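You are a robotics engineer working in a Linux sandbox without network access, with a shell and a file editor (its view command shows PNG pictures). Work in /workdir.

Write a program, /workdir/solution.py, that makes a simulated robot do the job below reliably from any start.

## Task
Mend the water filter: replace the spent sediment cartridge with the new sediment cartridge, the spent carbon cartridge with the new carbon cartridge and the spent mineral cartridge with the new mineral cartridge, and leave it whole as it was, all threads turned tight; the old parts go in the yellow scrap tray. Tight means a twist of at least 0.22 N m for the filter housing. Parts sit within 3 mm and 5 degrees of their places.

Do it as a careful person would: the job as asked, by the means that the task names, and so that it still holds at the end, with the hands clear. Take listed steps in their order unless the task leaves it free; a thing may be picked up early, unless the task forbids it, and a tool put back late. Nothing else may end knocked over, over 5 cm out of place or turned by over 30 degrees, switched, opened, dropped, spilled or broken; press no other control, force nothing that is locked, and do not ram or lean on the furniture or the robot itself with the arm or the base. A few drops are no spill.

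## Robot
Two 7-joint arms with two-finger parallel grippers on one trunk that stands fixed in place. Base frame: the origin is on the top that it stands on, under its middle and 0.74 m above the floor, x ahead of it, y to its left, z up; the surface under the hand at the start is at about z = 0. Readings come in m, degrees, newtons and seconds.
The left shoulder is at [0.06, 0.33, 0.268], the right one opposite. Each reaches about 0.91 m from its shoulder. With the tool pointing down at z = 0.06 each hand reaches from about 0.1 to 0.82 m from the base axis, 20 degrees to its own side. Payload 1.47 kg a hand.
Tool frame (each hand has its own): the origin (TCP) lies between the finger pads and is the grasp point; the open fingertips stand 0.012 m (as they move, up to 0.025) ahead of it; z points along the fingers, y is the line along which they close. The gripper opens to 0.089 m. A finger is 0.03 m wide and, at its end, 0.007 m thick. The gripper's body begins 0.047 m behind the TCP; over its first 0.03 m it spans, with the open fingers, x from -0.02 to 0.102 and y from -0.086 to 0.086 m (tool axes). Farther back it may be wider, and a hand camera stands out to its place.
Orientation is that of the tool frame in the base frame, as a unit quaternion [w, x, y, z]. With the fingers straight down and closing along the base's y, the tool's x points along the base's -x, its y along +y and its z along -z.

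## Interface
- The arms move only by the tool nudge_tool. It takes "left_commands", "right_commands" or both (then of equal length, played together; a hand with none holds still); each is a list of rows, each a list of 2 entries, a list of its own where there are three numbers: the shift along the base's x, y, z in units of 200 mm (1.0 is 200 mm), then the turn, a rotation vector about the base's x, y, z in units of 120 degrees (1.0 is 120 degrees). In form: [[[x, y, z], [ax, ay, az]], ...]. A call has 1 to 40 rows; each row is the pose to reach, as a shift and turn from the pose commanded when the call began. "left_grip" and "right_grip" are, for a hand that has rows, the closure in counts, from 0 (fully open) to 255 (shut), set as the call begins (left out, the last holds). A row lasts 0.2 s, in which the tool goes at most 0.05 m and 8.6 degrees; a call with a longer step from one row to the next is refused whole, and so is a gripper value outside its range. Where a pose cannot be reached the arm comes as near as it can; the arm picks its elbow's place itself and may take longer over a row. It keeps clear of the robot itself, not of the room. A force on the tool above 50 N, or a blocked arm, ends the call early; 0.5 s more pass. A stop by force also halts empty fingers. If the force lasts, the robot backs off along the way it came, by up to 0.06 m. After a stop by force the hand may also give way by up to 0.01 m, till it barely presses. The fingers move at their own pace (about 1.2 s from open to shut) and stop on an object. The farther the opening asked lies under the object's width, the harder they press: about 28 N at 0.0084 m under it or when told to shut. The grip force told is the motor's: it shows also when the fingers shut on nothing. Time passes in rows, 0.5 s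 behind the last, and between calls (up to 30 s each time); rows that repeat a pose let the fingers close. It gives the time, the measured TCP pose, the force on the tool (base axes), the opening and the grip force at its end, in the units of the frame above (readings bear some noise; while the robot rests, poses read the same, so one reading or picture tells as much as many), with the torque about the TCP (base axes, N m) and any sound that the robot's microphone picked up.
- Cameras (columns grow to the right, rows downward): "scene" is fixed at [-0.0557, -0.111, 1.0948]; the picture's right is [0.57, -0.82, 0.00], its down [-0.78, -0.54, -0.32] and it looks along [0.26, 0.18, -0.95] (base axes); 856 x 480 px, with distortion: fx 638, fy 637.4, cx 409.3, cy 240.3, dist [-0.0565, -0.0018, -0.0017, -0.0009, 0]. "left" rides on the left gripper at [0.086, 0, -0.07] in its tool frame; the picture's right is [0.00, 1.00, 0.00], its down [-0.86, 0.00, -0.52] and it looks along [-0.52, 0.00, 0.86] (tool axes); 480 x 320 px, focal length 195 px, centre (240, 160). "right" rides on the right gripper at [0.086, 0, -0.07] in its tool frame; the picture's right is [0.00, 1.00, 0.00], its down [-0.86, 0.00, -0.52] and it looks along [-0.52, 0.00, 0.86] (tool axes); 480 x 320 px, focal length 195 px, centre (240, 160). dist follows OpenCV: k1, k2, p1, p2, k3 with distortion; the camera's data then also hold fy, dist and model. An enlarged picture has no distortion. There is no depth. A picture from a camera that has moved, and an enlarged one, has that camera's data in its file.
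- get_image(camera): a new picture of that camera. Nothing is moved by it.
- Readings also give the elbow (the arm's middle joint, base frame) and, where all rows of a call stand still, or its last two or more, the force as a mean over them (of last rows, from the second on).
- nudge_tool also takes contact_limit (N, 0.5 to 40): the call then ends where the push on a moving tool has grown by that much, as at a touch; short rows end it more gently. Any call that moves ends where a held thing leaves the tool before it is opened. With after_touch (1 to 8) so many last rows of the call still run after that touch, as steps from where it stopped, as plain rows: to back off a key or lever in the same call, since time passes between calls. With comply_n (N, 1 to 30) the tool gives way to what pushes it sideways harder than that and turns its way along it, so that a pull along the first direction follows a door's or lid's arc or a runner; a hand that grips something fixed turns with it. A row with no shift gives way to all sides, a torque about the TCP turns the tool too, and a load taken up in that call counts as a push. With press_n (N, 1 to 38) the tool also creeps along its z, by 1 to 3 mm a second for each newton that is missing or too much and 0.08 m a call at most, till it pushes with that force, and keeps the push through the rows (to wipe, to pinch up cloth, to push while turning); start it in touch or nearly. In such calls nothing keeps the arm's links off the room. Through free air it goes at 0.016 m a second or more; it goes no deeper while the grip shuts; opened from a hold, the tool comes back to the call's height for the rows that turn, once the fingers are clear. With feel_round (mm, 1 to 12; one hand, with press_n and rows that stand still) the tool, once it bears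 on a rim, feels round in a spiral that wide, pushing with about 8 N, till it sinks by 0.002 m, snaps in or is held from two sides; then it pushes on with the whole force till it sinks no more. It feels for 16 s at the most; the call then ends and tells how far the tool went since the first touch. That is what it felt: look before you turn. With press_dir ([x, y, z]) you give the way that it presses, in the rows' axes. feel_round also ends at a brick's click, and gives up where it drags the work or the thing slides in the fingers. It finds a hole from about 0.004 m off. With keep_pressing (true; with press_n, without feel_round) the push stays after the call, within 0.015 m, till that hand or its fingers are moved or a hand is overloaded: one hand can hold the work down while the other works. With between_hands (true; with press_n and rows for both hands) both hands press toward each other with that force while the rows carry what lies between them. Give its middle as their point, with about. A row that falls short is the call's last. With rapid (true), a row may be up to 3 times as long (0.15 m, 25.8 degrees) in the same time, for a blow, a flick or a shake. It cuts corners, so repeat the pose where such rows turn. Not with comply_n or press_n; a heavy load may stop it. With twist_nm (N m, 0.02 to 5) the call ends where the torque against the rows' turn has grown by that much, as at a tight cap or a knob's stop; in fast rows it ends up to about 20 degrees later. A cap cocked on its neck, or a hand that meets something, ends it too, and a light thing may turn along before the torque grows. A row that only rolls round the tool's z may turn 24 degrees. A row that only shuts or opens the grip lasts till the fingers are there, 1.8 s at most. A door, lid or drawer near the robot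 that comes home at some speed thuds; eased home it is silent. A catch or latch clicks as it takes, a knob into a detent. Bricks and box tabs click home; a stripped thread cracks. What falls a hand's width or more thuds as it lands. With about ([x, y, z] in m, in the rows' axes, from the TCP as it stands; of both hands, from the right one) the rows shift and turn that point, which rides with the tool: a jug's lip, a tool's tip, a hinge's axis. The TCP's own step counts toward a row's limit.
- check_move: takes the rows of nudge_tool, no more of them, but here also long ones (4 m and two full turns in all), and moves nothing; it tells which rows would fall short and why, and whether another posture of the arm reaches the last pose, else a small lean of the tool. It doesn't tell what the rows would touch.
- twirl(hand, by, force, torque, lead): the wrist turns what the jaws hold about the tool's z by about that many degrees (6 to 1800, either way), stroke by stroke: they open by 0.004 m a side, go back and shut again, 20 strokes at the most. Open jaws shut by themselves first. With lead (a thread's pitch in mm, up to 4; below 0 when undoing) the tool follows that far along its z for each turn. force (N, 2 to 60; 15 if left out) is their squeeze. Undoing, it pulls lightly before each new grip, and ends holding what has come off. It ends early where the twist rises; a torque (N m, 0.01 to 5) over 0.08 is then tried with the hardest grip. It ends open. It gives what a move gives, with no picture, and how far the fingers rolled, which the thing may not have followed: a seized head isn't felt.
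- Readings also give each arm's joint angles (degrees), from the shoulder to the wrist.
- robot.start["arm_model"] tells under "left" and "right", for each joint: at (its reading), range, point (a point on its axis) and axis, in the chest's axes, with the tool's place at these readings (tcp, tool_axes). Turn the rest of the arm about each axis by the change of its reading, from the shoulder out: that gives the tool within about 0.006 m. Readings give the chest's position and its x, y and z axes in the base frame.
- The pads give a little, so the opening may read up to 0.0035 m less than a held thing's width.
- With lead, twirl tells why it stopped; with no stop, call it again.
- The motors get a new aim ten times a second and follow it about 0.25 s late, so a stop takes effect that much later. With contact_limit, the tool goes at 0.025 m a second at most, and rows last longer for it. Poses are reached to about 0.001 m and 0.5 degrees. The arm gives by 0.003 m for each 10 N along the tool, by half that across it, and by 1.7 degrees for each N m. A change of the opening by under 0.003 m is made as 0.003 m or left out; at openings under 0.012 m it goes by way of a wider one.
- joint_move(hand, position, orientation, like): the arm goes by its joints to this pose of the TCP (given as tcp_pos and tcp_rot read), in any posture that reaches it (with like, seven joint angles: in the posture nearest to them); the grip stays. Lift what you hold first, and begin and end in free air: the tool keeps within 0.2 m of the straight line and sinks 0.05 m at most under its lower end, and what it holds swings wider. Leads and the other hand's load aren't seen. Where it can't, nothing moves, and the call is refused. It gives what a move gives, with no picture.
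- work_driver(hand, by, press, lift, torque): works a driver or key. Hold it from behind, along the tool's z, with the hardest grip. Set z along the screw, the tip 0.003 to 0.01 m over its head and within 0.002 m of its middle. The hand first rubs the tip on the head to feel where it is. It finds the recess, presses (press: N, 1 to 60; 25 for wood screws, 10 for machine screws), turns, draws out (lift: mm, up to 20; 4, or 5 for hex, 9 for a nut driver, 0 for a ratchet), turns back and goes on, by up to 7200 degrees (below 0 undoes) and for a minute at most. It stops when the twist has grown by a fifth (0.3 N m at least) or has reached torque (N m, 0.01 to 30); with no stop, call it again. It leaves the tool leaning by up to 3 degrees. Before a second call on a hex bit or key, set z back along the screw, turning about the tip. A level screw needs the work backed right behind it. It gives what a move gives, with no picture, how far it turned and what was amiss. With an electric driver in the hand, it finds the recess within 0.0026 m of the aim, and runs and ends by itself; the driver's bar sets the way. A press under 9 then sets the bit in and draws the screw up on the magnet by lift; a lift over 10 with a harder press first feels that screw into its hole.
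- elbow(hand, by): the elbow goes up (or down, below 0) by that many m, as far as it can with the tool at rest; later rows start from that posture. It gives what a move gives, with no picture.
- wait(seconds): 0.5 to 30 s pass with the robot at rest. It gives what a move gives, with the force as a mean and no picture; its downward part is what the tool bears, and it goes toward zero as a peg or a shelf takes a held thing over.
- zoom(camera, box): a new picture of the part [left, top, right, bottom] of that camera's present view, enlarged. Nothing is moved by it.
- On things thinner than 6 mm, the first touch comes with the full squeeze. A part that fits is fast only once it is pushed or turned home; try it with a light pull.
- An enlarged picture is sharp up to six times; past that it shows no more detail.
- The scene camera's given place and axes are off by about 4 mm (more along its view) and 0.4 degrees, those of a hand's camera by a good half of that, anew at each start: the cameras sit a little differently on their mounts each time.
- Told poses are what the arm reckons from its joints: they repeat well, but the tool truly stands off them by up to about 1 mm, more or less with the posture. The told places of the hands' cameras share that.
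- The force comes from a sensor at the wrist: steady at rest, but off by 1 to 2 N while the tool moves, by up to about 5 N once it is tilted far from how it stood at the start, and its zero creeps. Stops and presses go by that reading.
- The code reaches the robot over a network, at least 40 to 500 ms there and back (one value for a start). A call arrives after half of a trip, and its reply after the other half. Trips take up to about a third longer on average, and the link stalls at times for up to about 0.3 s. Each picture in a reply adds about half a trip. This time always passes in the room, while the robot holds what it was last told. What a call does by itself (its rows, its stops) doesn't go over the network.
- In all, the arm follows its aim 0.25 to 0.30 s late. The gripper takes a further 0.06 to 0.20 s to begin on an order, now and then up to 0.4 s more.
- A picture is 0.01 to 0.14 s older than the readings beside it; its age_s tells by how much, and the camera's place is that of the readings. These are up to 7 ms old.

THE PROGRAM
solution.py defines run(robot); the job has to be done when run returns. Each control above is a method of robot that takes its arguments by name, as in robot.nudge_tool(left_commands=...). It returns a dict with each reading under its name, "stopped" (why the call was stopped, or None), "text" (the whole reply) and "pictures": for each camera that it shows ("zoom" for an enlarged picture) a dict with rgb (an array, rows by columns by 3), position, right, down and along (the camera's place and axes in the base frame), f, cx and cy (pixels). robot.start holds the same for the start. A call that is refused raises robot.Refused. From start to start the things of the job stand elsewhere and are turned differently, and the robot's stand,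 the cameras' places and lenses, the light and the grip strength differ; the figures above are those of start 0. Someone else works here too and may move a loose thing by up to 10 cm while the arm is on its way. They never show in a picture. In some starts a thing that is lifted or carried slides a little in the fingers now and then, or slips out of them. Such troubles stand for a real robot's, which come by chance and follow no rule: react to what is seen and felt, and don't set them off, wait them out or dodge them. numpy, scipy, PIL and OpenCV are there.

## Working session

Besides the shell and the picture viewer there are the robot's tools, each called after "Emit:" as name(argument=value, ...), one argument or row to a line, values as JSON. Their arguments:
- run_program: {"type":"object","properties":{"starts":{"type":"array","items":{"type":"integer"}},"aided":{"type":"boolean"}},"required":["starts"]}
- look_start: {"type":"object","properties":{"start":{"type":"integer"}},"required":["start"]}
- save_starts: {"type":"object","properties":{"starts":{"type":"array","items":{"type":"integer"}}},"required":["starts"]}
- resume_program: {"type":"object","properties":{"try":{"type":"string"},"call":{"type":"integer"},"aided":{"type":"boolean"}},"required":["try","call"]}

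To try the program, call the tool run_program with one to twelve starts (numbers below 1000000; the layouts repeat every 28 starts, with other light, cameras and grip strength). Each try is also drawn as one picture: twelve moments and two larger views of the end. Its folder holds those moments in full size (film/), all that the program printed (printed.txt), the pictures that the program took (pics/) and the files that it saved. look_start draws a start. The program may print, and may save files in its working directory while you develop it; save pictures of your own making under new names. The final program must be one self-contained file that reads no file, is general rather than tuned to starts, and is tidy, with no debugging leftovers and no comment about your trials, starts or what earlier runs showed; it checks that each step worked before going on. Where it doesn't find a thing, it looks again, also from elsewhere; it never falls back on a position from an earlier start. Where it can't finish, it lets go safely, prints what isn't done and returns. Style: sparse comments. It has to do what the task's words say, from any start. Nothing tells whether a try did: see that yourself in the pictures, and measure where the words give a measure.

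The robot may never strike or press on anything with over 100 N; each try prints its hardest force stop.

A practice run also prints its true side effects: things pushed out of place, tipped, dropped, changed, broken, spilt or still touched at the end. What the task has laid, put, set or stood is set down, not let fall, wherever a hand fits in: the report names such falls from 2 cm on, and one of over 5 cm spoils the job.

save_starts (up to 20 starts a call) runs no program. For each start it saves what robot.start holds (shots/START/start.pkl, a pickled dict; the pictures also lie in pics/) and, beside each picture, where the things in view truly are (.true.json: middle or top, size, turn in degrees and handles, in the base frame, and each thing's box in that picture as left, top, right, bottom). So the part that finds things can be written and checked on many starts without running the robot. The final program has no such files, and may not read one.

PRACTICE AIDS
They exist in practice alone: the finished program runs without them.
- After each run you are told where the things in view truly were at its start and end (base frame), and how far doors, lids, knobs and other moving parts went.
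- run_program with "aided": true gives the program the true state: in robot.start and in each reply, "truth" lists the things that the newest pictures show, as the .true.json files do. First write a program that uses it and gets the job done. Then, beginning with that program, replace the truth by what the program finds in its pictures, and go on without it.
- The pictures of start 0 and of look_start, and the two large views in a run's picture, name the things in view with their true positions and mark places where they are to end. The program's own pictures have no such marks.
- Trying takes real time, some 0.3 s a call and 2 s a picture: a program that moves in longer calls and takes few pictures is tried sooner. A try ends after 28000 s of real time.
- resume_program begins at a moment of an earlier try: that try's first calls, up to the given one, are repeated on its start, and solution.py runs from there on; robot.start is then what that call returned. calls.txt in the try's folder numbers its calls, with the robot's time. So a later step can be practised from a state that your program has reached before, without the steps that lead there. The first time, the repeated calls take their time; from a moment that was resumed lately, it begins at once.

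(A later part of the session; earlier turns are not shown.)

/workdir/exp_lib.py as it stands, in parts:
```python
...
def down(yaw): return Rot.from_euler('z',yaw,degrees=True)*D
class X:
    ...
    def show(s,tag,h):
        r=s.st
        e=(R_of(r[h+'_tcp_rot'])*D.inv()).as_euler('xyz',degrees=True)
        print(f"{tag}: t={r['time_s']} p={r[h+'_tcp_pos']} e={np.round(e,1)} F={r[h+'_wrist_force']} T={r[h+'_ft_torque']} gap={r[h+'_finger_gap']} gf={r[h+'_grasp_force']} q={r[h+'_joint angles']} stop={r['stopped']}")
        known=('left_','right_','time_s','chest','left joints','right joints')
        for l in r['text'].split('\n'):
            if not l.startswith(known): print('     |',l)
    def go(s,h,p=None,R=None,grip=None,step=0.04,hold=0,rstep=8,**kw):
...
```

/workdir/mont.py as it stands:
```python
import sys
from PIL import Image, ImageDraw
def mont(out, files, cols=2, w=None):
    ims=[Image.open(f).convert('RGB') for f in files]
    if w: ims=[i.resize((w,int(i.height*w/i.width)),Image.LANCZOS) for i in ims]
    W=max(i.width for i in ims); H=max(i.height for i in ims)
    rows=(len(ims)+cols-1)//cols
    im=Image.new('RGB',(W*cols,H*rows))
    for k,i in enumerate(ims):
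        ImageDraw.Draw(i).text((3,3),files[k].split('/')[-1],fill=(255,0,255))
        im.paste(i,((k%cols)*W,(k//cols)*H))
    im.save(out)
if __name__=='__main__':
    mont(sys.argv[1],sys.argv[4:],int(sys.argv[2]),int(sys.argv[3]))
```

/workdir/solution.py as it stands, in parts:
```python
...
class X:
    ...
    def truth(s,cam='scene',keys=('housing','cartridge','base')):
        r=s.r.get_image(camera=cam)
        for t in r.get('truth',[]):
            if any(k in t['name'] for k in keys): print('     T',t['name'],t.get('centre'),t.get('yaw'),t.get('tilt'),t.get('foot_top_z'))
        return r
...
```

View /workdir/pics/a.png

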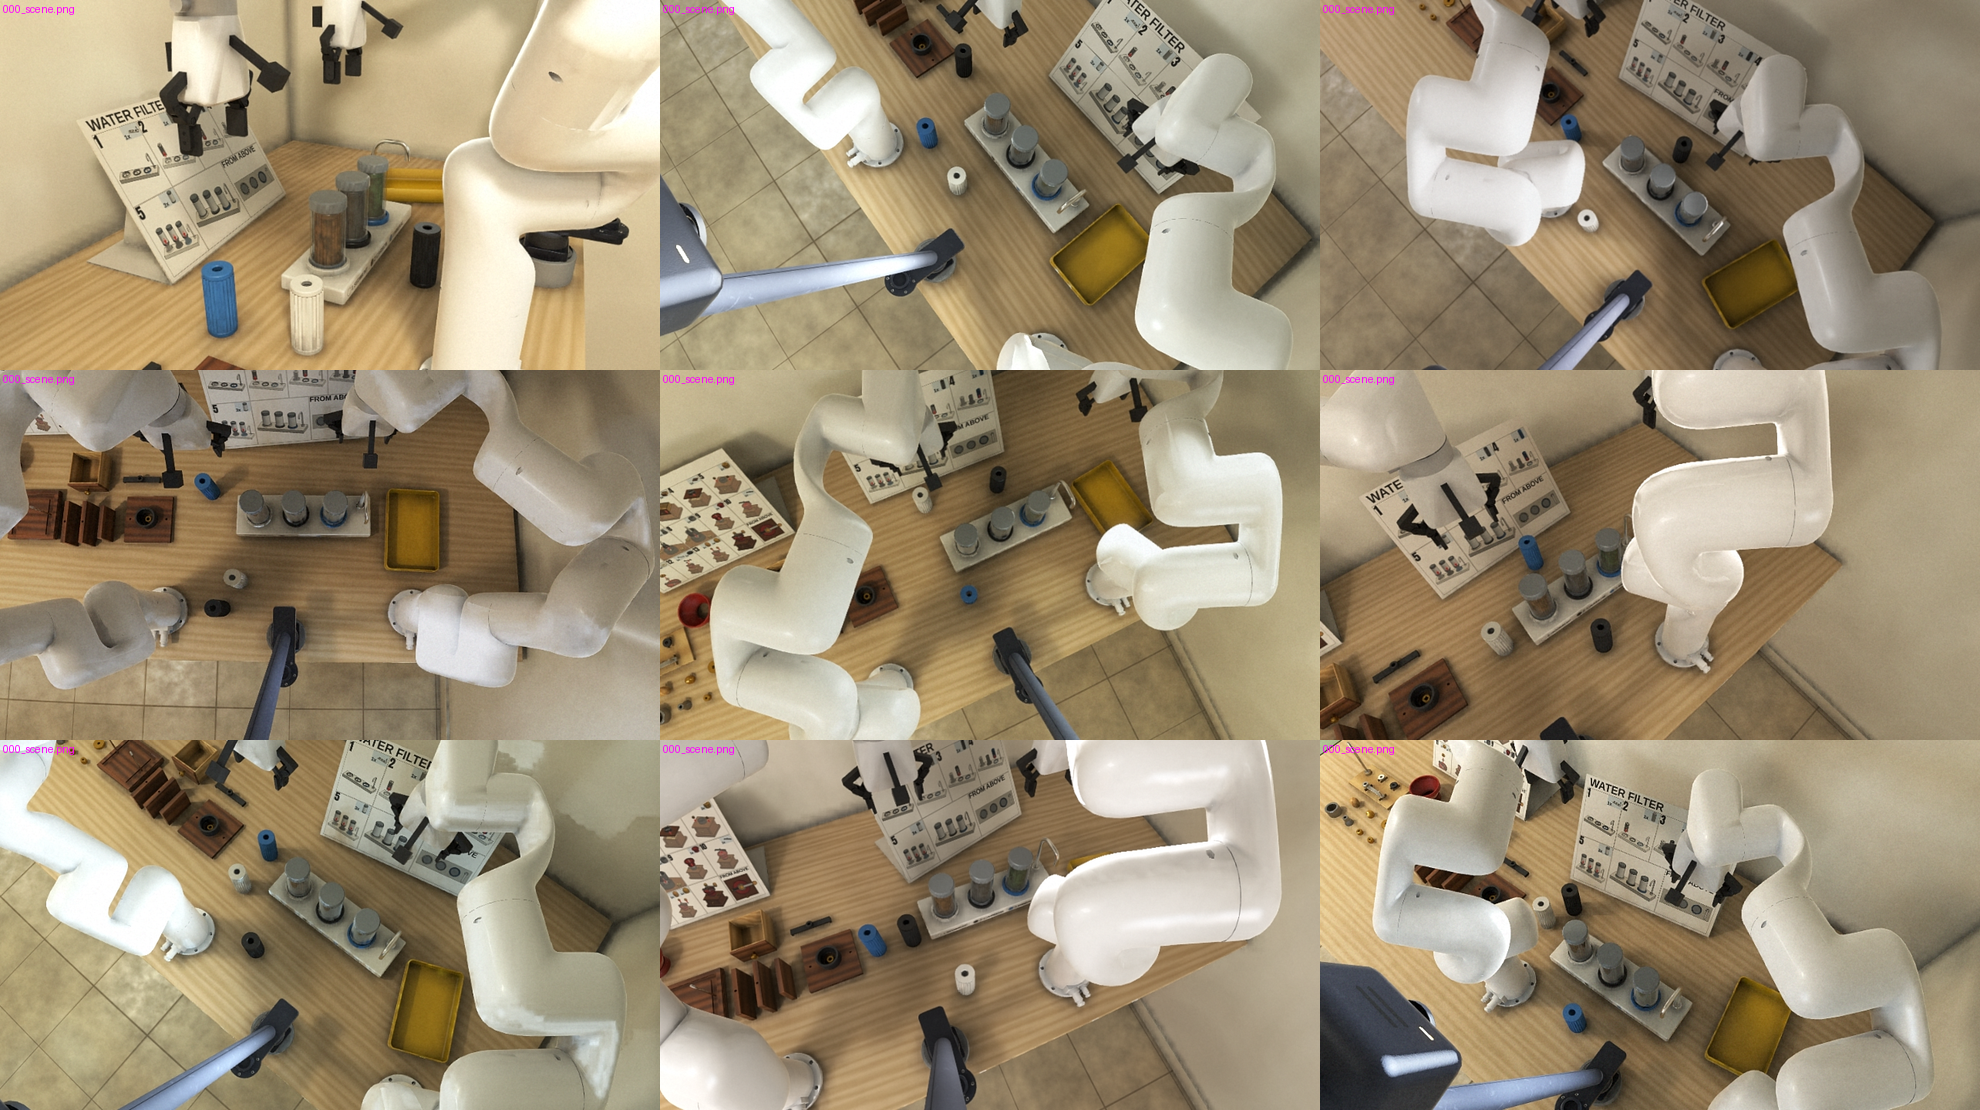

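```bash
cd /workdir; cat exp_lib.py - > solution.py <<'EOF'
import time
def run(robot):
    x=X(robot); h='left'
    x.go(h,[0.45,0.25,0.22],down(60))
    robot.zoom(camera='scene',box=[100,20,420,300])
    for c in (30,50,70,90,120,160):
        x.go(h,grip=c,hold=1)
    robot.zoom(camera='scene',box=[100,20,420,300])
    x.go(h,[0.45,0.25,0.22],down(150),grip=60)
    robot.zoom(camera='scene',box=[100,20,420,300])
    x.go(h,[0.38,0.33,0.36],down(180))
    rows=[[[0,0,-0.002*i/0.2],[0,0,20*i/120]] for i in range(1,5)]
    try:
        x.st=robot.nudge_tool(left_commands=rows); x.show('fastroll',h)
    except robot.Refused as e: print('refused',e)
    x.go(h,[0.38,0.33,0.36],down(180))
    p0=np.array(x.st['left_tcp_pos'])
    def chk(phi,r,delta,pitch,z=0.085):
        p=np.array([0.06+r*np.cos(np.radians(phi)),0.33+r*np.sin(np.radians(phi)),z])
        pm=np.array([0.06+0.32*np.cos(np.radians(phi)),0.33+0.32*np.sin(np.radians(phi)),0.36])
        rows=[]
        for q,f in ((pm,0.5),(pm,1),(p+[0,0,0.15],1),(p,1)):
            R=down(180+f*(phi+delta-180))*Rot.from_euler('y',pitch*f,degrees=True)
            rows.append([list((q-p0)/0.2),list((R*down(180).inv()).as_rotvec(degrees=True)/120)])
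        t=time.time(); a=robot.check_move(left_commands=rows)
        print(phi,r,delta,pitch,z,'%.1fs'%(time.time()-t),a['text'][:140])
    for r in (0.11,0.125,0.14,0.155):
        for pitch in (0,-10,-20): chk(-30,r,180,pitch)
    for r in (0.14,0.16,0.18,0.2):
        for d in (60,90,135,225,270): chk(-30,r,d,0)
    for r in (0.64,0.67,0.70,0.73):
        for z in (0.085,0.28): chk(20,r,180,0,z)
EOF
```

```text
(no output)
```

Emit:
run_program(
  starts=[20],
  aided=true,
)

```text
start 20: the program ran to its end; ended at 19 s after 54 calls; force stops 0; side effects: none; picture: runs/008_start20/film.png
truly, at the start (base frame, m): new sediment cartridge middle [0.274, 0.34, 0.05], turned 111.0 degrees; new carbon cartridge middle [0.176, 0.115, 0.05], turned 19.0 degrees; new mineral cartridge middle [0.399, 0.362, 0.05], turned 29.0 degrees; filter housing middle [0.32, 0.18, 0.091], turned -90.0 degrees; filter housing middle [0.32, 0.08, 0.091], turned -90.0 degrees; filter housing middle [0.32, -0.02, 0.091], turned -90.0 degrees; spent sediment cartridge middle [0.32, 0.18, 0.08], turned -90.0 degrees; spent carbon cartridge middle [0.32, 0.08, 0.08], turned -90.0 degrees; spent mineral cartridge middle [0.32, -0.02, 0.08], turned -90.0 degrees; yellow scrap tray top [0.281, -0.272, 0.004], turned -69.0 degrees; water filter base middle [0.32, 0.06, 0.088], turned -90.0 degrees; spindle bridge middle [0.425, 0.52, 0.01], turned -90.0 degrees; mill top board middle [0.31, 0.49, 0.017], turned -90.0 degrees; water filter leaflet middle [0.648, 0.105, 0.133], turned -86.0 degrees; mill back wall middle [0.29, 0.595, 0.031], turned 0.0 degrees; yellow scrap tray middle [0.281, -0.272, 0.018], turned -69.0 degrees
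truly, at the end (base frame, m): new sediment cartridge middle [0.274, 0.34, 0.05], turned 111.0 degrees; new carbon cartridge middle [0.176, 0.115, 0.05], turned 19.0 degrees; new mineral cartridge middle [0.399, 0.362, 0.05], turned 29.0 degrees; filter housing middle [0.32, 0.18, 0.091], turned -90.0 degrees; filter housing middle [0.32, 0.08, 0.091], turned -90.0 degrees; filter housing middle [0.32, -0.02, 0.091], turned -90.0 degrees; spent sediment cartridge middle [0.32, 0.18, 0.08], turned -90.0 degrees; spent carbon cartridge middle [0.32, 0.08, 0.08], turned -90.0 degrees; spent mineral cartridge middle [0.32, -0.02, 0.08], turned -90.0 degrees; yellow scrap tray top [0.281, -0.272, 0.004], turned -69.0 degrees; water filter base middle [0.32, 0.06, 0.088], turned -90.0 degrees; water filter leaflet middle [0.648, 0.105, 0.133], turned -86.0 degrees; mill top board middle [0.31, 0.49, 0.017], turned -90.0 degrees; yellow scrap tray middle [0.281, -0.272, 0.018], turned -69.0 degrees; spindle bridge middle [0.425, 0.52, 0.01], turned -90.0 degrees; mill back wall middle [0.29, 0.595, 0.031], turned 0.0 degrees
5 m and 0.0 degrees; another posture of
-30 0.14 90 0 0.085 0.9s left hand would fall short: row 3, 4 (row 3: the arm would meet the robot's body; short by 0.011 m and 0.0 degrees; no clear posture reaches
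-30 0.14 135 0 0.085 0.8s left hand would fall short: row 4 (row 4: joint 2, 4 at its end (1 is at the shoulder); short by 0.012 m and 0.0 degrees; another posture of
-30 0.14 225 0 0.085 0.8s left hand would fall short: row 4 (row 4: joint 2, 4 at its end (1 is at the shoulder); short by 0.011 m and 0.0 degrees; another posture of
-30 0.14 270 0 0.085 0.8s left hand would fall short: row 3, 4 (row 3: the arm would meet the robot's body; short by 0.004 m and 0.0 degrees; no clear posture reaches
-30 0.16 60 0 0.085 0.2s every row is in reach
-30 0.16 90 0 0.085 0.2s every row is in reach
-30 0.16 135 0 0.085 0.2s every row is in reach
-30 0.16 225 0 0.085 0.2s every row is in reach
-30 0.16 270 0 0.085 0.8s every row is in reach
-30 0.18 60 0 0.085 0.2s every row is in reach
-30 0.18 90 0 0.085 0.2s every row is in reach
-30 0.18 135 0 0.085 0.2s every row is in reach
-30 0.18 225 0 0.085 0.2s every row is in reach
-30 0.18 270 0 0.085 0.8s every row is in reach
-30 0.2 60 0 0.085 0.2s every row is in reach
-30 0.2 90 0 0.085 0.2s every row is in reach
-30 0.2 135 0 0.085 0.2s every row is in reach
-30 0.2 225 0 0.085 0.2s every row is in reach
-30 0.2 270 0 0.085 0.2s every row is in reach
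20 0.64 180 0 0.085 0.2s every row is in reach
20 0.64 180 0 0.28 0.6s left hand would fall short: row 3, 4 (row 3: the arm is stretched; short by 0.053 m and 0.0 degrees; another posture of the arm reaches the 
20 0.67 180 0 0.085 0.2s every row is in reach
20 0.67 180 0 0.28 0.7s left hand would fall short: row 3, 4 (row 3: the arm is stretched; short by 0.08 m and 0.0 degrees; another posture of the arm reaches the l
20 0.7 180 0 0.085 0.8s left hand would fall short: row 3 (row 3: the arm is stretched; short by 0.014 m and 0.0 degrees; another posture of the arm reaches the las
20 0.7 180 0 0.28 0.8s left hand would fall short: row 3, 4 (row 3: the arm is stretched; short by 0.108 m and 0.0 degrees; no clear posture reaches the last pose 
20 0.73 180 0 0.085 1.0s left hand would fall short: row 3, 4 (row 3: the arm is stretched; short by 0.048 m and 0.0 degrees; no clear posture reaches the last pose 
20 0.73 180 0 0.28 0.7s left hand would fall short: row 3, 4 (row 3: the arm is stretched; short by 0.135 m and 0.0 degrees; no clear posture reaches the last pose
```

```bash
cd /workdir; R=$(ls -d runs/* | tail -1); cat $R/printed.txt | cut -c1-200; python3 mont.py pics/a.png 3 660 $R/pics/*zoom.png
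```

```text
go: t=2.2 p=[0.4506, 0.2496, 0.2202] e=[ 0.3 -0.  60.1] F=[-0.1, -0.1, 0.1] T=[0.02, -0.01, 0.0] gap=0.0889 gf=0.1 q=[54.8, -16.9, -40.0, 131.4, -12.2, 62.5, -98.1] stop=None
go: t=3.7 p=[0.4505, 0.2497, 0.2202] e=[ 0.2  0.  60.1] F=[-0.1, -0.2, 0.1] T=[0.02, -0.02, 0.0] gap=0.0788 gf=0.0 q=[54.8, -16.9, -40.1, 131.5, -12.3, 62.4, -98.2] stop=None
go: t=5.2 p=[0.4505, 0.2497, 0.2202] e=[ 0.2  0.  60.1] F=[-0.1, -0.1, 0.3] T=[0.02, -0.02, 0.0] gap=0.072 gf=0.0 q=[54.8, -16.9, -40.1, 131.5, -12.3, 62.4, -98.2] stop=None
go: t=6.4 p=[0.4505, 0.2497, 0.2202] e=[ 0.2  0.  60.1] F=[0.0, -0.1, 0.3] T=[0.02, 0.0, 0.0] gap=0.0648 gf=0.0 q=[54.8, -16.9, -40.1, 131.5, -12.3, 62.4, -98.2] stop=None
go: t=7.8 p=[0.4505, 0.2497, 0.2202] e=[ 0.2  0.  60.1] F=[-0.3, 0.0, 0.1] T=[0.01, -0.04, 0.0] gap=0.058 gf=0.0 q=[54.8, -16.9, -40.1, 131.5, -12.3, 62.4, -98.2] stop=None
go: t=9.2 p=[0.4505, 0.2497, 0.2202] e=[ 0.2  0.  60.1] F=[-0.2, -0.1, 0.2] T=[0.01, -0.02, 0.0] gap=0.0468 gf=0.0 q=[54.8, -16.9, -40.1, 131.5, -12.3, 62.4, -98.2] stop=None
go: t=10.6 p=[0.4505, 0.2497, 0.2202] e=[ 0.2  0.  60.1] F=[-0.2, 0.0, 0.2] T=[-0.01, -0.03, 0.0] gap=0.0328 gf=0.0 q=[54.8, -16.9, -40.1, 131.5, -12.3, 62.4, -98.2] stop=None
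go: t=13.8 p=[0.4495, 0.25, 0.2199] e=[ -0.1  -0.1 149.9] F=[-0.1, -0.1, -0.1] T=[0.02, -0.01, 0.0] gap=0.068 gf=0.1 q=[42.4, -15.0, -28.7, 132.0, -8.3, 61.6, -11.6] stop=None
go: t=15.7 p=[0.3795, 0.3305, 0.3604] e=[ -0.    0.2 179.9] F=[-0.6, -0.4, 0.3] T=[0.06, -0.07, 0.0] gap=0.068 gf=0.1 q=[31.7, -33.8, -22.1, 123.1, -12.1, 88.5, 13.1] stop=None
refused row 1 steps farther than a row can; nothing moved
go: t=16.6 p=[0.3804, 0.3296, 0.3591] e=[ -0.    0.1 179.8] F=[-0.4, -0.1, -0.4] T=[0.01, -0.04, 0.0] gap=0.068 gf=0.2 q=[31.7, -33.6, -22.2, 123.1, -12.1, 88.4, 13.1] stop=None
-30 0.11 180 0 0.085 0.7s left hand would fall short: row 4 (row 4: the arm would meet the robot's body; short by 0.144 m and 0.0 degrees; no clear posture reaches th
-30 0.11 180 -10 0.085 0.5s left hand would fall short: row 4 (row 4: the arm would meet the robot's body; short by 0.03 m and 0.0 degrees; another posture of the arm r
-30 0.11 180 -20 0.085 0.2s every row is in reach
-30 0.125 180 0 0.085 0.5s left hand would fall short: row 4 (row 4: the arm would meet the robot's body; short by 0.058 m and 0.0 degrees; another posture of the arm 
-30 0.125 180 -10 0.085 0.2s every row is in reach
-30 0.125 180 -20 0.085 0.2s every row is in reach
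-30 0.14 180 0 0.085 0.7s left hand would fall short: row 4 (row 4: joint 2, 4 at its end (1 is at the shoulder); short by 0.011 m and 0.0 degrees; another posture of
-30 0.14 180 -10 0.085 0.2s every row is in reach
-30 0.14 180 -20 0.085 0.2s every row is in reach
-30 0.155 180 0 0.085 0.2s every row is in reach
-30 0.155 180 -10 0.085 0.2s every row is in reach
-30 0.155 180 -20 0.085 0.2s every row is in reach
-30 0.14 60 0 0.085 1.2s left hand would fall short: row 4 (row 4: joint 2, 4 at its end (1 is at the shoulder); short by 0.015 m and 0.0 degrees; another posture of
-30 0.14 90 0 0.085 0.9s left hand would fall short: row 3, 4 (row 3: the arm would meet the robot's body; short by 0.011 m and 0.0 degrees; no clear posture reaches
-30 0.14 135 0 0.085 0.8s left hand would fall short: row 4 (row 4: joint 2, 4 at its end (1 is at the shoulder); short by 0.012 m and 0.0 degrees; another posture of
-30 0.14 225 0 0.085 0.8s left hand would fall short: row 4 (row 4: joint 2, 4 at its end (1 is at the shoulder); short by 0.011 m and 0.0 degrees; another posture of
-30 0.14 270 0 0.085 0.8s left hand would fall short: row 3, 4 (row 3: the arm would meet the robot's body; short by 0.004 m and 0.0 degrees; no clear posture reaches
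-30 0.16 60 0 0.085 0.2s every row is in reach
-30 0.16 90 0 0.085 0.2s every row is in reach
-30 0.16 135 0 0.085 0.2s every row is in reach
-30 0.16 225 0 0.085 0.2s every row is in reach
-30 0.16 270 0 0.085 0.8s every row is in reach
-30 0.18 60 0 0.085 0.2s every row is in reach
-30 0.18 90 0 0.085 0.2s every row is in reach
-30 0.18 135 0 0.085 0.2s every row is in reach
-30 0.18 225 0 0.085 0.2s every row is in reach
-30 0.18 270 0 0.085 0.8s every row is in reach
-30 0.2 60 0 0.085 0.2s every row is in reach
-30 0.2 90 0 0.085 0.2s every row is in reach
-30 0.2 135 0 0.085 0.2s every row is in reach
-30 0.2 225 0 0.085 0.2s every row is in reach
-30 0.2 270 0 0.085 0.2s every row is in reach
20 0.64 180 0 0.085 0.2s every row is in reach
20 0.64 180 0 0.28 0.6s left hand would fall short: row 3, 4 (row 3: the arm is stretched; short by 0.053 m and 0.0 degrees; another posture of the arm reaches the 
20 0.67 180 0 0.085 0.2s every row is in reach
20 0.67 180 0 0.28 0.7s left hand would fall short: row 3, 4 (row 3: the arm is stretched; short by 0.08 m and 0.0 degrees; another posture of the arm reaches the l
20 0.7 180 0 0.085 0.8s left hand would fall short: row 3 (row 3: the arm is stretched; short by 0.014 m and 0.0 degrees; another posture of the arm reaches the las
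20 0.7 180 0 0.28 0.8s left hand would fall short: row 3, 4 (row 3: the arm is stretched; short by 0.108 m and 0.0 degrees; no clear posture reaches the last pose 
20 0.73 180 0 0.085 1.0s left hand would fall short: row 3, 4 (row 3: the arm is stretched; short by 0.048 m and 0.0 degrees; no clear posture reaches the last pose 
20 0.73 180 0 0.28 0.7s left hand would fall short: row 3, 4 (row 3: the arm is stretched; short by 0.135 m and 0.0 degrees; no clear posture reaches the last pose 
```

View /workdir/pics/a.png

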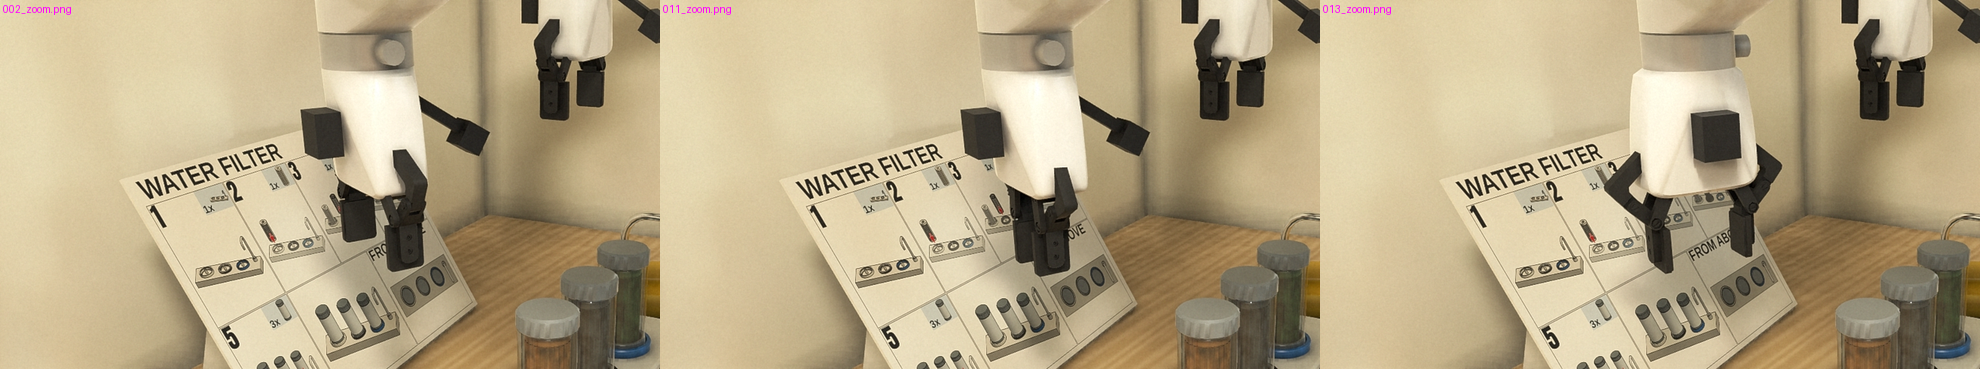

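```bash
mkdir -p /workdir/src /workdir/data; cd /workdir; cat > src/a_head.py <<'EOF'
"""Replace the three cartridges of the water filter and scrap the spent ones."""
from collections import namedtuple

import cv2
import numpy as np
from scipy import ndimage, optimize
from scipy.spatial.transform import Rotation

EOF
cat > src/b_hand.py <<'EOF'
# ---------------------------------------------------------------- hands

# yaw turns the downward tool about z and is not wrapped; pitch raises the camera's side.
Pose = namedtuple("Pose", "pos yaw pitch")
FULL_GAP = 0.0889
TWIST_RANGE = (50.0, 310.0)


class Failed(Exception):
    pass


def pose(x, y, z, yaw, pitch=0.0):
    return Pose(np.array([x, y, z], float), float(yaw), float(pitch))


def at_height(p, z):
    return pose(p.pos[0], p.pos[1], z, p.yaw, p.pitch)


def turn_of(p):
    return Rotation.from_euler("ZY", [p.yaw, 180.0 + p.pitch], degrees=True)


def wrap(angle):
    return (angle + 180.0) % 360.0 - 180.0


def heading(angle):
    return np.array([np.cos(np.radians(angle)), np.sin(np.radians(angle))])


def angle_of(v):
    return np.degrees(np.arctan2(v[1], v[0]))


def dist(a, b):
    return float(np.linalg.norm(np.subtract(a, b)))


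class Hand:
    """One arm. Its twist (yaw less the bearing from its column) stays clear of the wrist's ends."""

    def __init__(self, robot, name):
        self.robot, self.name = robot, name
        self.side = 1.0 if name == "left" else -1.0
        self.column = np.array(robot.start["arm_model"][name]["point"][0][:2])
        self.reply = robot.start
        self.pose = self.measured()
        self.mount = np.zeros(6)

    def read(self, key):
        return np.array(self.reply[f"{self.name}_{key}"], float)

    @property
    def gap(self):
        return float(self.read("finger_gap"))

    def bearing(self, xy):
        return angle_of(np.asarray(xy)[:2] - self.column)

    def radius(self, xy):
        return dist(np.asarray(xy)[:2], self.column)

    def yaw_at(self, xy, twist):
        return self.bearing(xy) + self.side * twist

    def measured(self):
        pos, (w, x, y, z) = self.read("tcp_pos"), self.read("tcp_rot")
        axes = Rotation.from_quat([x, y, z, w]).as_matrix()
        yaw = angle_of(axes[:2, 1]) - 90.0
        near = self.yaw_at(pos, 180.0 + self.read("joint angles")[6])
        pitch = np.degrees(np.arctan2(axes[2, 0], -axes[2, 2]))
        return Pose(pos, near + wrap(yaw - near), pitch)

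    def rows(self, poses):
        back = turn_of(self.pose).inv()
        return [[((p.pos - self.pose.pos) / 0.2).tolist(),
                 ((turn_of(p) * back).as_rotvec(degrees=True) / 120.0).tolist()] for p in poses]

    def play(self, poses, gap=None, **options):
        """Sends poses as rows; False if the hand was stopped or fell short."""
        if gap is not None:
            options[f"{self.name}_grip"] = int(round(255 * (1 - min(gap, FULL_GAP) / FULL_GAP)))
        for i in range(0, len(poses), 40):
            part = poses[i:i + 40]
            self.reply = self.robot.nudge_tool(**{f"{self.name}_commands": self.rows(part)}, **options)
            now = self.measured()
            if self.reply["stopped"] or dist(now.pos, part[-1].pos) > 0.006:
                self.pose = now
                return False
            self.pose = part[-1]
        return True

    def move(self, *stops, step=0.035, turn=8.0, **options):
        """Goes through the stops in straight lines, easing in and out."""
        points = np.array([[*p.pos, p.yaw, p.pitch] for p in (self.pose, *stops)])
        legs = np.diff(points, axis=0)
        cost = np.maximum(np.linalg.norm(legs[:, :3], axis=1) / step, np.hypot(legs[:, 3], legs[:, 4]) / turn)
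        marks = np.concatenate([[0.0], np.cumsum(cost + 1e-9)])
        count = int(np.ceil(marks[-1])) + 2
        pace = np.minimum(1.0, np.minimum(np.arange(1, count + 1), np.arange(count, 0, -1)) / 2.5)
        pace = pace if pace.sum() >= marks[-1] else np.insert(pace, count // 2, 1.0)
        times = np.cumsum(pace) / pace.sum() * marks[-1]
        path = np.column_stack([np.interp(times, marks, c) for c in points.T])
        return self.play([pose(*row) for row in path], **options)

    def grip(self, gap):
        self.play([self.pose], gap=gap)
        return self.gap

    def route(self, start, goal, height):
        """Stops that rise to the height, swing round the own column and sink to the goal."""
        a, b = at_height(start, max(height, start.pos[2])), at_height(goal, max(height, goal.pos[2]))
        twists = [p.yaw - self.bearing(p.pos) for p in (a, b)]
        nearest = min(self.radius(a.pos), self.radius(b.pos), 0.24)
        stops = [a]
        for t in np.linspace(0, 1, 7)[1:-1]:
            pos = a.pos + t * (b.pos - a.pos)
            pos[:2] = self.column + max(nearest, self.radius(pos)) * heading(self.bearing(pos))
            yaw = self.bearing(pos) + twists[0] + t * (twists[1] - twists[0])
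            stops.append(Pose(pos, yaw, a.pitch + t * (b.pitch - a.pitch)))
        return stops + [b, goal]

    def travel(self, goal, height, **options):
        return self.move(*self.route(self.pose, goal, height), **options)

    def reaches(self, stops):
        try:
            reply = self.robot.check_move(**{f"{self.name}_commands": self.rows(stops)})
        except self.robot.Refused:
            return False
        return "short" not in reply["text"]

EOF
cat > src/dev_survey.py <<'EOF'
import pickle
def run(robot):
    L,R=Hand(robot,'left'),Hand(robot,'right')
    shots=[]; truth={}
    def shot(h,tag,box=None):
        r=robot.get_image(camera=h.name) if box is None else robot.zoom(camera=h.name,box=box)
        p=dict(list(r['pictures'].values())[0]); p['hand']=h.name; p['tag']=tag; p['pose']=tuple(h.measured()); shots.append(p)
        for t in r.get('truth',[]):
            if 'centre' in t: truth[(t['name'],tuple(t['centre']))]=t
    def log(h,ok): print(h.name,ok,np.round(h.pose.pos,3),round(h.pose.yaw),h.read('elbow'),h.read('joint angles'),h.reply['stopped'])
    def rest(h):
        xy=(0.30,0.36*h.side); log(h,h.travel(pose(*xy,0.40,h.yaw_at(xy,180)),0.38))
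    for h in (R,L): log(h,None); rest(h)
    for h in (L,R):
        for x,y,yaw in ((0.30,0.33,90),(0.30,0.33,270),(0.32,0.06,210),(0.32,0.06,60)):
            log(h,h.travel(pose(x,y*h.side,0.37,yaw*h.side),0.37)); shot(h,'survey')
        rest(h)
    hs=sorted([k[1] for k in truth if k[0]=='filter housing'],key=lambda c:-c[1])
    for h,c in ((L,hs[0]),(R,hs[2])):
        for tw in (60,180,300):
            log(h,h.travel(pose(c[0],c[1],0.235,h.yaw_at(c,tw)),0.235)); shot(h,'calib')
        rest(h)
    pickle.dump(dict(shots=shots,truth=list(truth.values())),open('survey.pkl','wb'))
EOF
cat src/a_head.py src/b_hand.py src/dev_survey.py > solution.py
```

```text
(no output)
```

Emit:
run_program(
  starts=[1,2],
  aided=true,
)

```text
start 1: the program ran to its end; ended at 94 s after 34 calls; force stops 0; side effects: none; picture: runs/009_start1/film.png
truly, at the start (base frame, m): new sediment cartridge middle [0.246, 0.369, 0.05], turned -92.0 degrees; new carbon cartridge middle [0.318, 0.338, 0.05], turned -86.0 degrees; new mineral cartridge middle [0.076, 0.128, 0.05], turned 125.0 degrees; filter housing middle [0.22, 0.23, 0.091], turned -90.0 degrees; filter housing middle [0.22, 0.13, 0.091], turned -90.0 degrees; filter housing middle [0.22, 0.03, 0.091], turned -90.0 degrees; spent sediment cartridge middle [0.22, 0.23, 0.08], turned -90.0 degrees; spent carbon cartridge middle [0.22, 0.13, 0.08], turned -90.0 degrees; spent mineral cartridge middle [0.22, 0.03, 0.08], turned -90.0 degrees; yellow scrap tray top [0.303, -0.212, 0.004], turned -82.0 degrees; water filter leaflet middle [0.517, 0.22, 0.133], turned -81.0 degrees; water filter base middle [0.22, 0.11, 0.088], turned -90.0 degrees; yellow scrap tray middle [0.303, -0.212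, 0.018], turned -82.0 degrees; spindle bridge middle [0.325, 0.57, 0.01], turned -90.0 degrees; mill top board middle [0.21, 0.54, 0.017], turned -90.0 degrees
truly, at the end (base frame, m): new sediment cartridge middle [0.246, 0.369, 0.05], turned -92.0 degrees; new carbon cartridge middle [0.318, 0.338, 0.05], turned -86.0 degrees; new mineral cartridge middle [0.076, 0.128, 0.05], turned 125.0 degrees; filter housing middle [0.22, 0.23, 0.091], turned -90.0 degrees; filter housing middle [0.22, 0.13, 0.091], turned -90.0 degrees; filter housing middle [0.22, 0.03, 0.091], turned -90.0 degrees; spent sediment cartridge middle [0.22, 0.23, 0.08], turned -90.0 degrees; spent carbon cartridge middle [0.22, 0.13, 0.08], turned -90.0 degrees; spent mineral cartridge middle [0.22, 0.03, 0.08], turned -90.0 degrees; yellow scrap tray top [0.303, -0.212, 0.004], turned -82.0 degrees; water filter leaflet middle [0.517, 0.22, 0.133], turned -81.0 degrees; yellow scrap tray middle [0.303, -0.212, 0.018], turned -82.0 degrees; mill top board middle [0.21, 0.54, 0.017], turned -90.0 degrees; spindle bridge middle [0.325, 0.57, 0.01], turned -90.0 degrees
right None [0.39  0.029 0.304] 0 [ 0.1099 -0.293   0.559 ] [  -8.8    3.1   57.6  102.4   -2.7   76.  -130.6] None
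right True [ 0.3  -0.36  0.4 ] -187 [-0.03   -0.1529  0.4901] [-56.9 -50.9  24.2 123.   19.4 104.7 -29.1] None
left None [0.38  0.394 0.376] 360 [0.0141 0.2002 0.5318] [-58.9 -35.9  31.8 118.4  18.   93.1 148.8] None
left True [0.3  0.36 0.4 ] 187 [-0.1001  0.308   0.518 ] [ -7.6 -42.9   0.3 124.3   0.2  98.7  -0.2] None
left True [0.3  0.33 0.37] 90 [-0.1     0.4141  0.5049] [ 23.8 -47.2 -13.3 130.2  -9.7  96.2 -76.4] None
left True [0.3  0.33 0.37] 270 [-0.0879  0.2129  0.4979] [-33.3 -48.9  18.2 129.8  13.7  97.6  70.6] None
left True [0.32 0.06 0.37] 210 [-0.0459  0.2619  0.538 ] [-15.6 -31.3  44.7 112.2  21.5  91.2  55.1] None
left True [0.32 0.06 0.37] 60 [-0.0072  0.328   0.5579] [ 16.4 -21.7  23.4 113.1   8.5  86.9 -82.5] None
left True [0.3  0.36 0.4 ] 187 [-0.0869  0.255   0.516 ] [-24.2 -43.7   9.2 124.    6.3  99.4  -9.4] None
right True [ 0.3  -0.33  0.37] -90 [-0.1001 -0.249   0.5062] [ -23.2  -46.8   13.   130.     9.5   96.3 -103.4] None
right True [ 0.3  -0.33  0.37] -270 [ 0.0541 -0.0679  0.409 ] [-82.4 -70.1  32.6 126.4  34.2 115.7  36.3] None
right True [ 0.32 -0.06  0.37] -210 [-0.033  -0.081   0.4021] [-61.3 -70.   47.1 107.1  53.2 120.5  23.3] None
right True [ 0.32 -0.06  0.37] -60 [-0.063  -0.2049  0.5079] [ -32.1  -41.9   51.   111.    31.6   97.2 -105.3] None
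right True [ 0.3  -0.36  0.4 ] -187 [ 0.0139 -0.1151  0.468 ] [-71.3 -56.5  28.6 121.9  25.3 109.3 -38.4] None
left True [0.22  0.23  0.235] 28 [-0.1309  0.4699  0.4491] [  35.9  -62.8   -2.5  160.1   -2.5   82.8 -117. ] None
left True [0.22  0.23  0.235] 148 [-0.1941  0.3039  0.421 ] [ -1.3 -68.5  22.3 158.9  20.6  88.2 -25.2] None
left True [0.22  0.23  0.235] 268 [-0.1888  0.2059  0.3741] [-20.8 -77.7  31.8 157.4  31.3  97.1  79. ] None
left True [0.3  0.36 0.4 ] 187 [-0.101   0.331   0.5179] [ -0.7 -42.9  -3.7 124.   -2.3  98.8   3.4] None
right True [0.22  0.03  0.235] 6 [-0.0972 -0.252   0.509 ] [ -10.8  -39.6   63.5  128.4   35.9   75.5 -150.4] None
right True [0.22  0.03  0.235] -114 [-0.1469 -0.1749  0.416 ] [-26.3 -64.2  64.3 125.9  54.2  93.4 -45.3] None
right True [0.22  0.03  0.235] -234 [-0.148  -0.1661  0.4029] [-28.  -67.2  63.8 125.6  56.2  96.1  73.1] None
right True [ 0.3  -0.36  0.4 ] -187 [-0.0921 -0.272   0.517 ] [-18.8 -43.2   6.2 124.1   4.3  99.   -6.6] None

start 2: the program ran to its end; ended at 105 s after 34 calls; force stops 0; side effects: none; picture: runs/009_start2/film.png
truly, at the start (base frame, m): new sediment cartridge middle [0.325, -0.009, 0.05], turned 114.0 degrees; new carbon cartridge middle [0.139, 0.017, 0.05], turned -46.0 degrees; new mineral cartridge middle [0.193, -0.315, 0.05], turned -34.0 degrees; filter housing middle [0.32, -0.12, 0.091], turned -90.0 degrees; filter housing middle [0.32, -0.22, 0.091], turned -90.0 degrees; filter housing middle [0.32, -0.32, 0.091], turned -90.0 degrees; spent sediment cartridge middle [0.32, -0.12, 0.08], turned -90.0 degrees; spent carbon cartridge middle [0.32, -0.22, 0.08], turned -90.0 degrees; spent mineral cartridge middle [0.32, -0.32, 0.08], turned -90.0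 degrees; yellow scrap tray middle [0.244, -0.517, 0.018], turned -88.0 degrees; water filter base middle [0.32, -0.24, 0.088], turned -90.0 degrees; water filter leaflet middle [0.632, -0.237, 0.133], turned -84.0 degrees; spindle bridge middle [0.425, 0.22, 0.01], turned -90.0 degrees; mill top board middle [0.31, 0.19, 0.017], turned -90.0 degrees
truly, at the end (base frame, m): new sediment cartridge middle [0.325, -0.009, 0.05], turned 114.0 degrees; new carbon cartridge middle [0.139, 0.017, 0.05], turned -46.0 degrees; new mineral cartridge middle [0.193, -0.315, 0.05], turned -34.0 degrees; filter housing middle [0.32, -0.12, 0.091], turned -90.0 degrees; filter housing middle [0.32, -0.22, 0.091], turned -90.0 degrees; filter housing middle [0.32, -0.32, 0.091], turned -90.0 degrees; spent sediment cartridge middle [0.32, -0.12, 0.08], turned -90.0 degrees; spent carbon cartridge middle [0.32, -0.22, 0.08], turned -90.0 degrees; spent mineral cartridge middle [0.32, -0.32, 0.08], turned -90.0 degrees; yellow scrap tray top [0.244, -0.517, 0.004], turned -88.0 degrees; mill side wall middle [0.29, 0.345, 0.031], turned -90.0 degrees; mill side wall middle [0.29, 0.395, 0.031], turned -90.0 degrees; mill back wall middle [0.29, 0.295, 0.031], turned 0.0 degrees; water filter base middle [0.32, -0.24, 0.088], turned -90.0 degrees; grounds drawer middle [0.433, 0.36, 0.028], turned -90.0 degrees; mill plinth middle [0.32, 0.52, 0.05], turned -90.0 degrees
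right None [ 0.397 -0.47   0.293] -360 [ 0.038  -0.2389  0.551 ] [-59.7 -26.3  30.6 127.7  13.5  75.8 144.9] None
right True [ 0.3  -0.36  0.4 ] -187 [-0.099 -0.298  0.517] [-10.6 -43.2   1.9 124.4   1.3  98.6  -2.2] None
left None [ 0.463 -0.001  0.376] 0 [0.142  0.2691 0.5479] [  32.3   10.     8.2   80.4   -1.4   89.7 -139.6] None
left True [0.3  0.36 0.4 ] 187 [-0.1     0.3009  0.517 ] [ -9.8 -43.3   1.5 124.4   1.   98.6  -1.5] None
left True [0.3  0.33 0.37] 90 [-0.1031  0.408   0.5051] [ 22.  -47.1 -12.3 130.4  -8.9  95.8 -77.7] None
left True [0.3  0.33 0.37] 270 [-0.086   0.2059  0.4961] [-35.1 -49.5  19.2 129.8  14.4  97.9  69.6] None
left True [0.32 0.06 0.37] 210 [-0.049   0.255   0.5349] [-18.2 -32.5  46.1 111.8  22.8  91.9  53.8] None
left True [0.32 0.06 0.37] 60 [-0.008   0.326   0.5581] [ 15.1 -21.9  24.2 113.1   8.9  87.  -82.7] None
left True [0.3  0.36 0.4 ] 187 [-0.0849  0.2482  0.5149] [-26.4 -44.   10.1 124.    7.5  99.5 -10.6] None
right True [ 0.3  -0.33  0.37] -90 [-0.1031 -0.3999  0.5071] [ 19.9 -46.6 -11.3 130.3  -8.   95.6 -78.5] None
right True [ 0.3  -0.33  0.37] -270 [-0.0839 -0.2001  0.494 ] [-36.8 -50.   19.9 129.7  15.1  98.2  68.7] None
right True [ 0.32 -0.06  0.37] -210 [-0.0509 -0.25    0.5321] [-19.7 -33.4  46.7 111.9  23.6  92.2  52.9] None
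right True [ 0.32 -0.06  0.37] -60 [-0.0109 -0.3218  0.557 ] [ 12.7 -22.4  26.  113.2   9.8  87.  -83.6] None
right True [ 0.3  -0.36  0.4 ] -187 [-0.0842 -0.2439  0.514 ] [-27.4 -44.1  10.8 124.    7.7  99.6 -11. ] None
left True [ 0.32  -0.12   0.235] 0 [0.1341 0.2571 0.547 ] [  27.9   11.3   35.   104.    -7.2   67.  -114.6] None
left True [ 0.32  -0.12   0.235] 120 [0.126  0.253  0.5481] [ 36.8  10.2  25.1 104.2  -4.8  66.7   3.6] None
left True [ 0.32  -0.12   0.235] 240 [0.1199 0.25   0.5481] [ 44.7   9.7  16.4 104.4  -2.9  66.4 121.9] None
left True [0.3  0.36 0.4 ] 187 [-0.0839  0.4511  0.4981] [ 34.2 -48.6 -21.2 123.3 -15.8 102.5  23.3] None
right True [ 0.32  -0.32   0.235] -58 [-0.1009 -0.3742  0.5141] [  12.5  -44.2   -8.4  151.9   -6.    72.3 -113.7] None
right True [ 0.32  -0.32   0.235] -178 [-0.101  -0.2619  0.509 ] [-18.1 -45.6  16.5 151.6  12.   73.3 -12.1] None
right True [ 0.32  -0.32   0.235] -298 [-0.065  -0.138   0.4581] [-48.9 -58.1  38.  149.8  31.7  83.2  87. ] None
right True [ 0.3  -0.36  0.4 ] -187 [-0.0929 -0.2751  0.517 ] [-17.9 -43.2   5.9 124.    4.   99.1  -6.2] None
```

```bash
cd /workdir; for R in $(ls -d runs/* | tail -2); do cat $R/printed.txt | cut -c1-200; ls $R; done; R=$(ls -d runs/* | tail -1); python3 mont.py pics/a.png 4 480 $(ls $R/pics/*.png | grep -v 000_)
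```

```text
right None [0.39  0.029 0.304] 0 [ 0.1099 -0.293   0.559 ] [  -8.8    3.1   57.6  102.4   -2.7   76.  -130.6] None
right True [ 0.3  -0.36  0.4 ] -187 [-0.03   -0.1529  0.4901] [-56.9 -50.9  24.2 123.   19.4 104.7 -29.1] None
left None [0.38  0.394 0.376] 360 [0.0141 0.2002 0.5318] [-58.9 -35.9  31.8 118.4  18.   93.1 148.8] None
left True [0.3  0.36 0.4 ] 187 [-0.1001  0.308   0.518 ] [ -7.6 -42.9   0.3 124.3   0.2  98.7  -0.2] None
left True [0.3  0.33 0.37] 90 [-0.1     0.4141  0.5049] [ 23.8 -47.2 -13.3 130.2  -9.7  96.2 -76.4] None
left True [0.3  0.33 0.37] 270 [-0.0879  0.2129  0.4979] [-33.3 -48.9  18.2 129.8  13.7  97.6  70.6] None
left True [0.32 0.06 0.37] 210 [-0.0459  0.2619  0.538 ] [-15.6 -31.3  44.7 112.2  21.5  91.2  55.1] None
left True [0.32 0.06 0.37] 60 [-0.0072  0.328   0.5579] [ 16.4 -21.7  23.4 113.1   8.5  86.9 -82.5] None
left True [0.3  0.36 0.4 ] 187 [-0.0869  0.255   0.516 ] [-24.2 -43.7   9.2 124.    6.3  99.4  -9.4] None
right True [ 0.3  -0.33  0.37] -90 [-0.1001 -0.249   0.5062] [ -23.2  -46.8   13.   130.     9.5   96.3 -103.4] None
right True [ 0.3  -0.33  0.37] -270 [ 0.0541 -0.0679  0.409 ] [-82.4 -70.1  32.6 126.4  34.2 115.7  36.3] None
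right True [ 0.32 -0.06  0.37] -210 [-0.033  -0.081   0.4021] [-61.3 -70.   47.1 107.1  53.2 120.5  23.3] None
right True [ 0.32 -0.06  0.37] -60 [-0.063  -0.2049  0.5079] [ -32.1  -41.9   51.   111.    31.6   97.2 -105.3] None
right True [ 0.3  -0.36  0.4 ] -187 [ 0.0139 -0.1151  0.468 ] [-71.3 -56.5  28.6 121.9  25.3 109.3 -38.4] None
left True [0.22  0.23  0.235] 28 [-0.1309  0.4699  0.4491] [  35.9  -62.8   -2.5  160.1   -2.5   82.8 -117. ] None
left True [0.22  0.23  0.235] 148 [-0.1941  0.3039  0.421 ] [ -1.3 -68.5  22.3 158.9  20.6  88.2 -25.2] None
left True [0.22  0.23  0.235] 268 [-0.1888  0.2059  0.3741] [-20.8 -77.7  31.8 157.4  31.3  97.1  79. ] None
left True [0.3  0.36 0.4 ] 187 [-0.101   0.331   0.5179] [ -0.7 -42.9  -3.7 124.   -2.3  98.8   3.4] None
right True [0.22  0.03  0.235] 6 [-0.0972 -0.252   0.509 ] [ -10.8  -39.6   63.5  128.4   35.9   75.5 -150.4] None
right True [0.22  0.03  0.235] -114 [-0.1469 -0.1749  0.416 ] [-26.3 -64.2  64.3 125.9  54.2  93.4 -45.3] None
right True [0.22  0.03  0.235] -234 [-0.148  -0.1661  0.4029] [-28.  -67.2  63.8 125.6  56.2  96.1  73.1] None
right True [ 0.3  -0.36  0.4 ] -187 [-0.0921 -0.272   0.517 ] [-18.8 -43.2   6.2 124.1   4.3  99.   -6.6] None
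calls.txt
film
film.png
pics
printed.txt
solution.py
survey.pkl
right None [ 0.397 -0.47   0.293] -360 [ 0.038  -0.2389  0.551 ] [-59.7 -26.3  30.6 127.7  13.5  75.8 144.9] None
right True [ 0.3  -0.36  0.4 ] -187 [-0.099 -0.298  0.517] [-10.6 -43.2   1.9 124.4   1.3  98.6  -2.2] None
left None [ 0.463 -0.001  0.376] 0 [0.142  0.2691 0.5479] [  32.3   10.     8.2   80.4   -1.4   89.7 -139.6] None
left True [0.3  0.36 0.4 ] 187 [-0.1     0.3009  0.517 ] [ -9.8 -43.3   1.5 124.4   1.   98.6  -1.5] None
left True [0.3  0.33 0.37] 90 [-0.1031  0.408   0.5051] [ 22.  -47.1 -12.3 130.4  -8.9  95.8 -77.7] None
left True [0.3  0.33 0.37] 270 [-0.086   0.2059  0.4961] [-35.1 -49.5  19.2 129.8  14.4  97.9  69.6] None
left True [0.32 0.06 0.37] 210 [-0.049   0.255   0.5349] [-18.2 -32.5  46.1 111.8  22.8  91.9  53.8] None
left True [0.32 0.06 0.37] 60 [-0.008   0.326   0.5581] [ 15.1 -21.9  24.2 113.1   8.9  87.  -82.7] None
left True [0.3  0.36 0.4 ] 187 [-0.0849  0.2482  0.5149] [-26.4 -44.   10.1 124.    7.5  99.5 -10.6] None
right True [ 0.3  -0.33  0.37] -90 [-0.1031 -0.3999  0.5071] [ 19.9 -46.6 -11.3 130.3  -8.   95.6 -78.5] None
right True [ 0.3  -0.33  0.37] -270 [-0.0839 -0.2001  0.494 ] [-36.8 -50.   19.9 129.7  15.1  98.2  68.7] None
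right True [ 0.32 -0.06  0.37] -210 [-0.0509 -0.25    0.5321] [-19.7 -33.4  46.7 111.9  23.6  92.2  52.9] None
right True [ 0.32 -0.06  0.37] -60 [-0.0109 -0.3218  0.557 ] [ 12.7 -22.4  26.  113.2   9.8  87.  -83.6] None
right True [ 0.3  -0.36  0.4 ] -187 [-0.0842 -0.2439  0.514 ] [-27.4 -44.1  10.8 124.    7.7  99.6 -11. ] None
left True [ 0.32  -0.12   0.235] 0 [0.1341 0.2571 0.547 ] [  27.9   11.3   35.   104.    -7.2   67.  -114.6] None
left True [ 0.32  -0.12   0.235] 120 [0.126  0.253  0.5481] [ 36.8  10.2  25.1 104.2  -4.8  66.7   3.6] None
left True [ 0.32  -0.12   0.235] 240 [0.1199 0.25   0.5481] [ 44.7   9.7  16.4 104.4  -2.9  66.4 121.9] None
left True [0.3  0.36 0.4 ] 187 [-0.0839  0.4511  0.4981] [ 34.2 -48.6 -21.2 123.3 -15.8 102.5  23.3] None
right True [ 0.32  -0.32   0.235] -58 [-0.1009 -0.3742  0.5141] [  12.5  -44.2   -8.4  151.9   -6.    72.3 -113.7] None
right True [ 0.32  -0.32   0.235] -178 [-0.101  -0.2619  0.509 ] [-18.1 -45.6  16.5 151.6  12.   73.3 -12.1] None
right True [ 0.32  -0.32   0.235] -298 [-0.065  -0.138   0.4581] [-48.9 -58.1  38.  149.8  31.7  83.2  87. ] None
right True [ 0.3  -0.36  0.4 ] -187 [-0.0929 -0.2751  0.517 ] [-17.9 -43.2   5.9 124.    4.   99.1  -6.2] None
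calls.txt
film
film.png
pics
printed.txt
solution.py
survey.pkl
```

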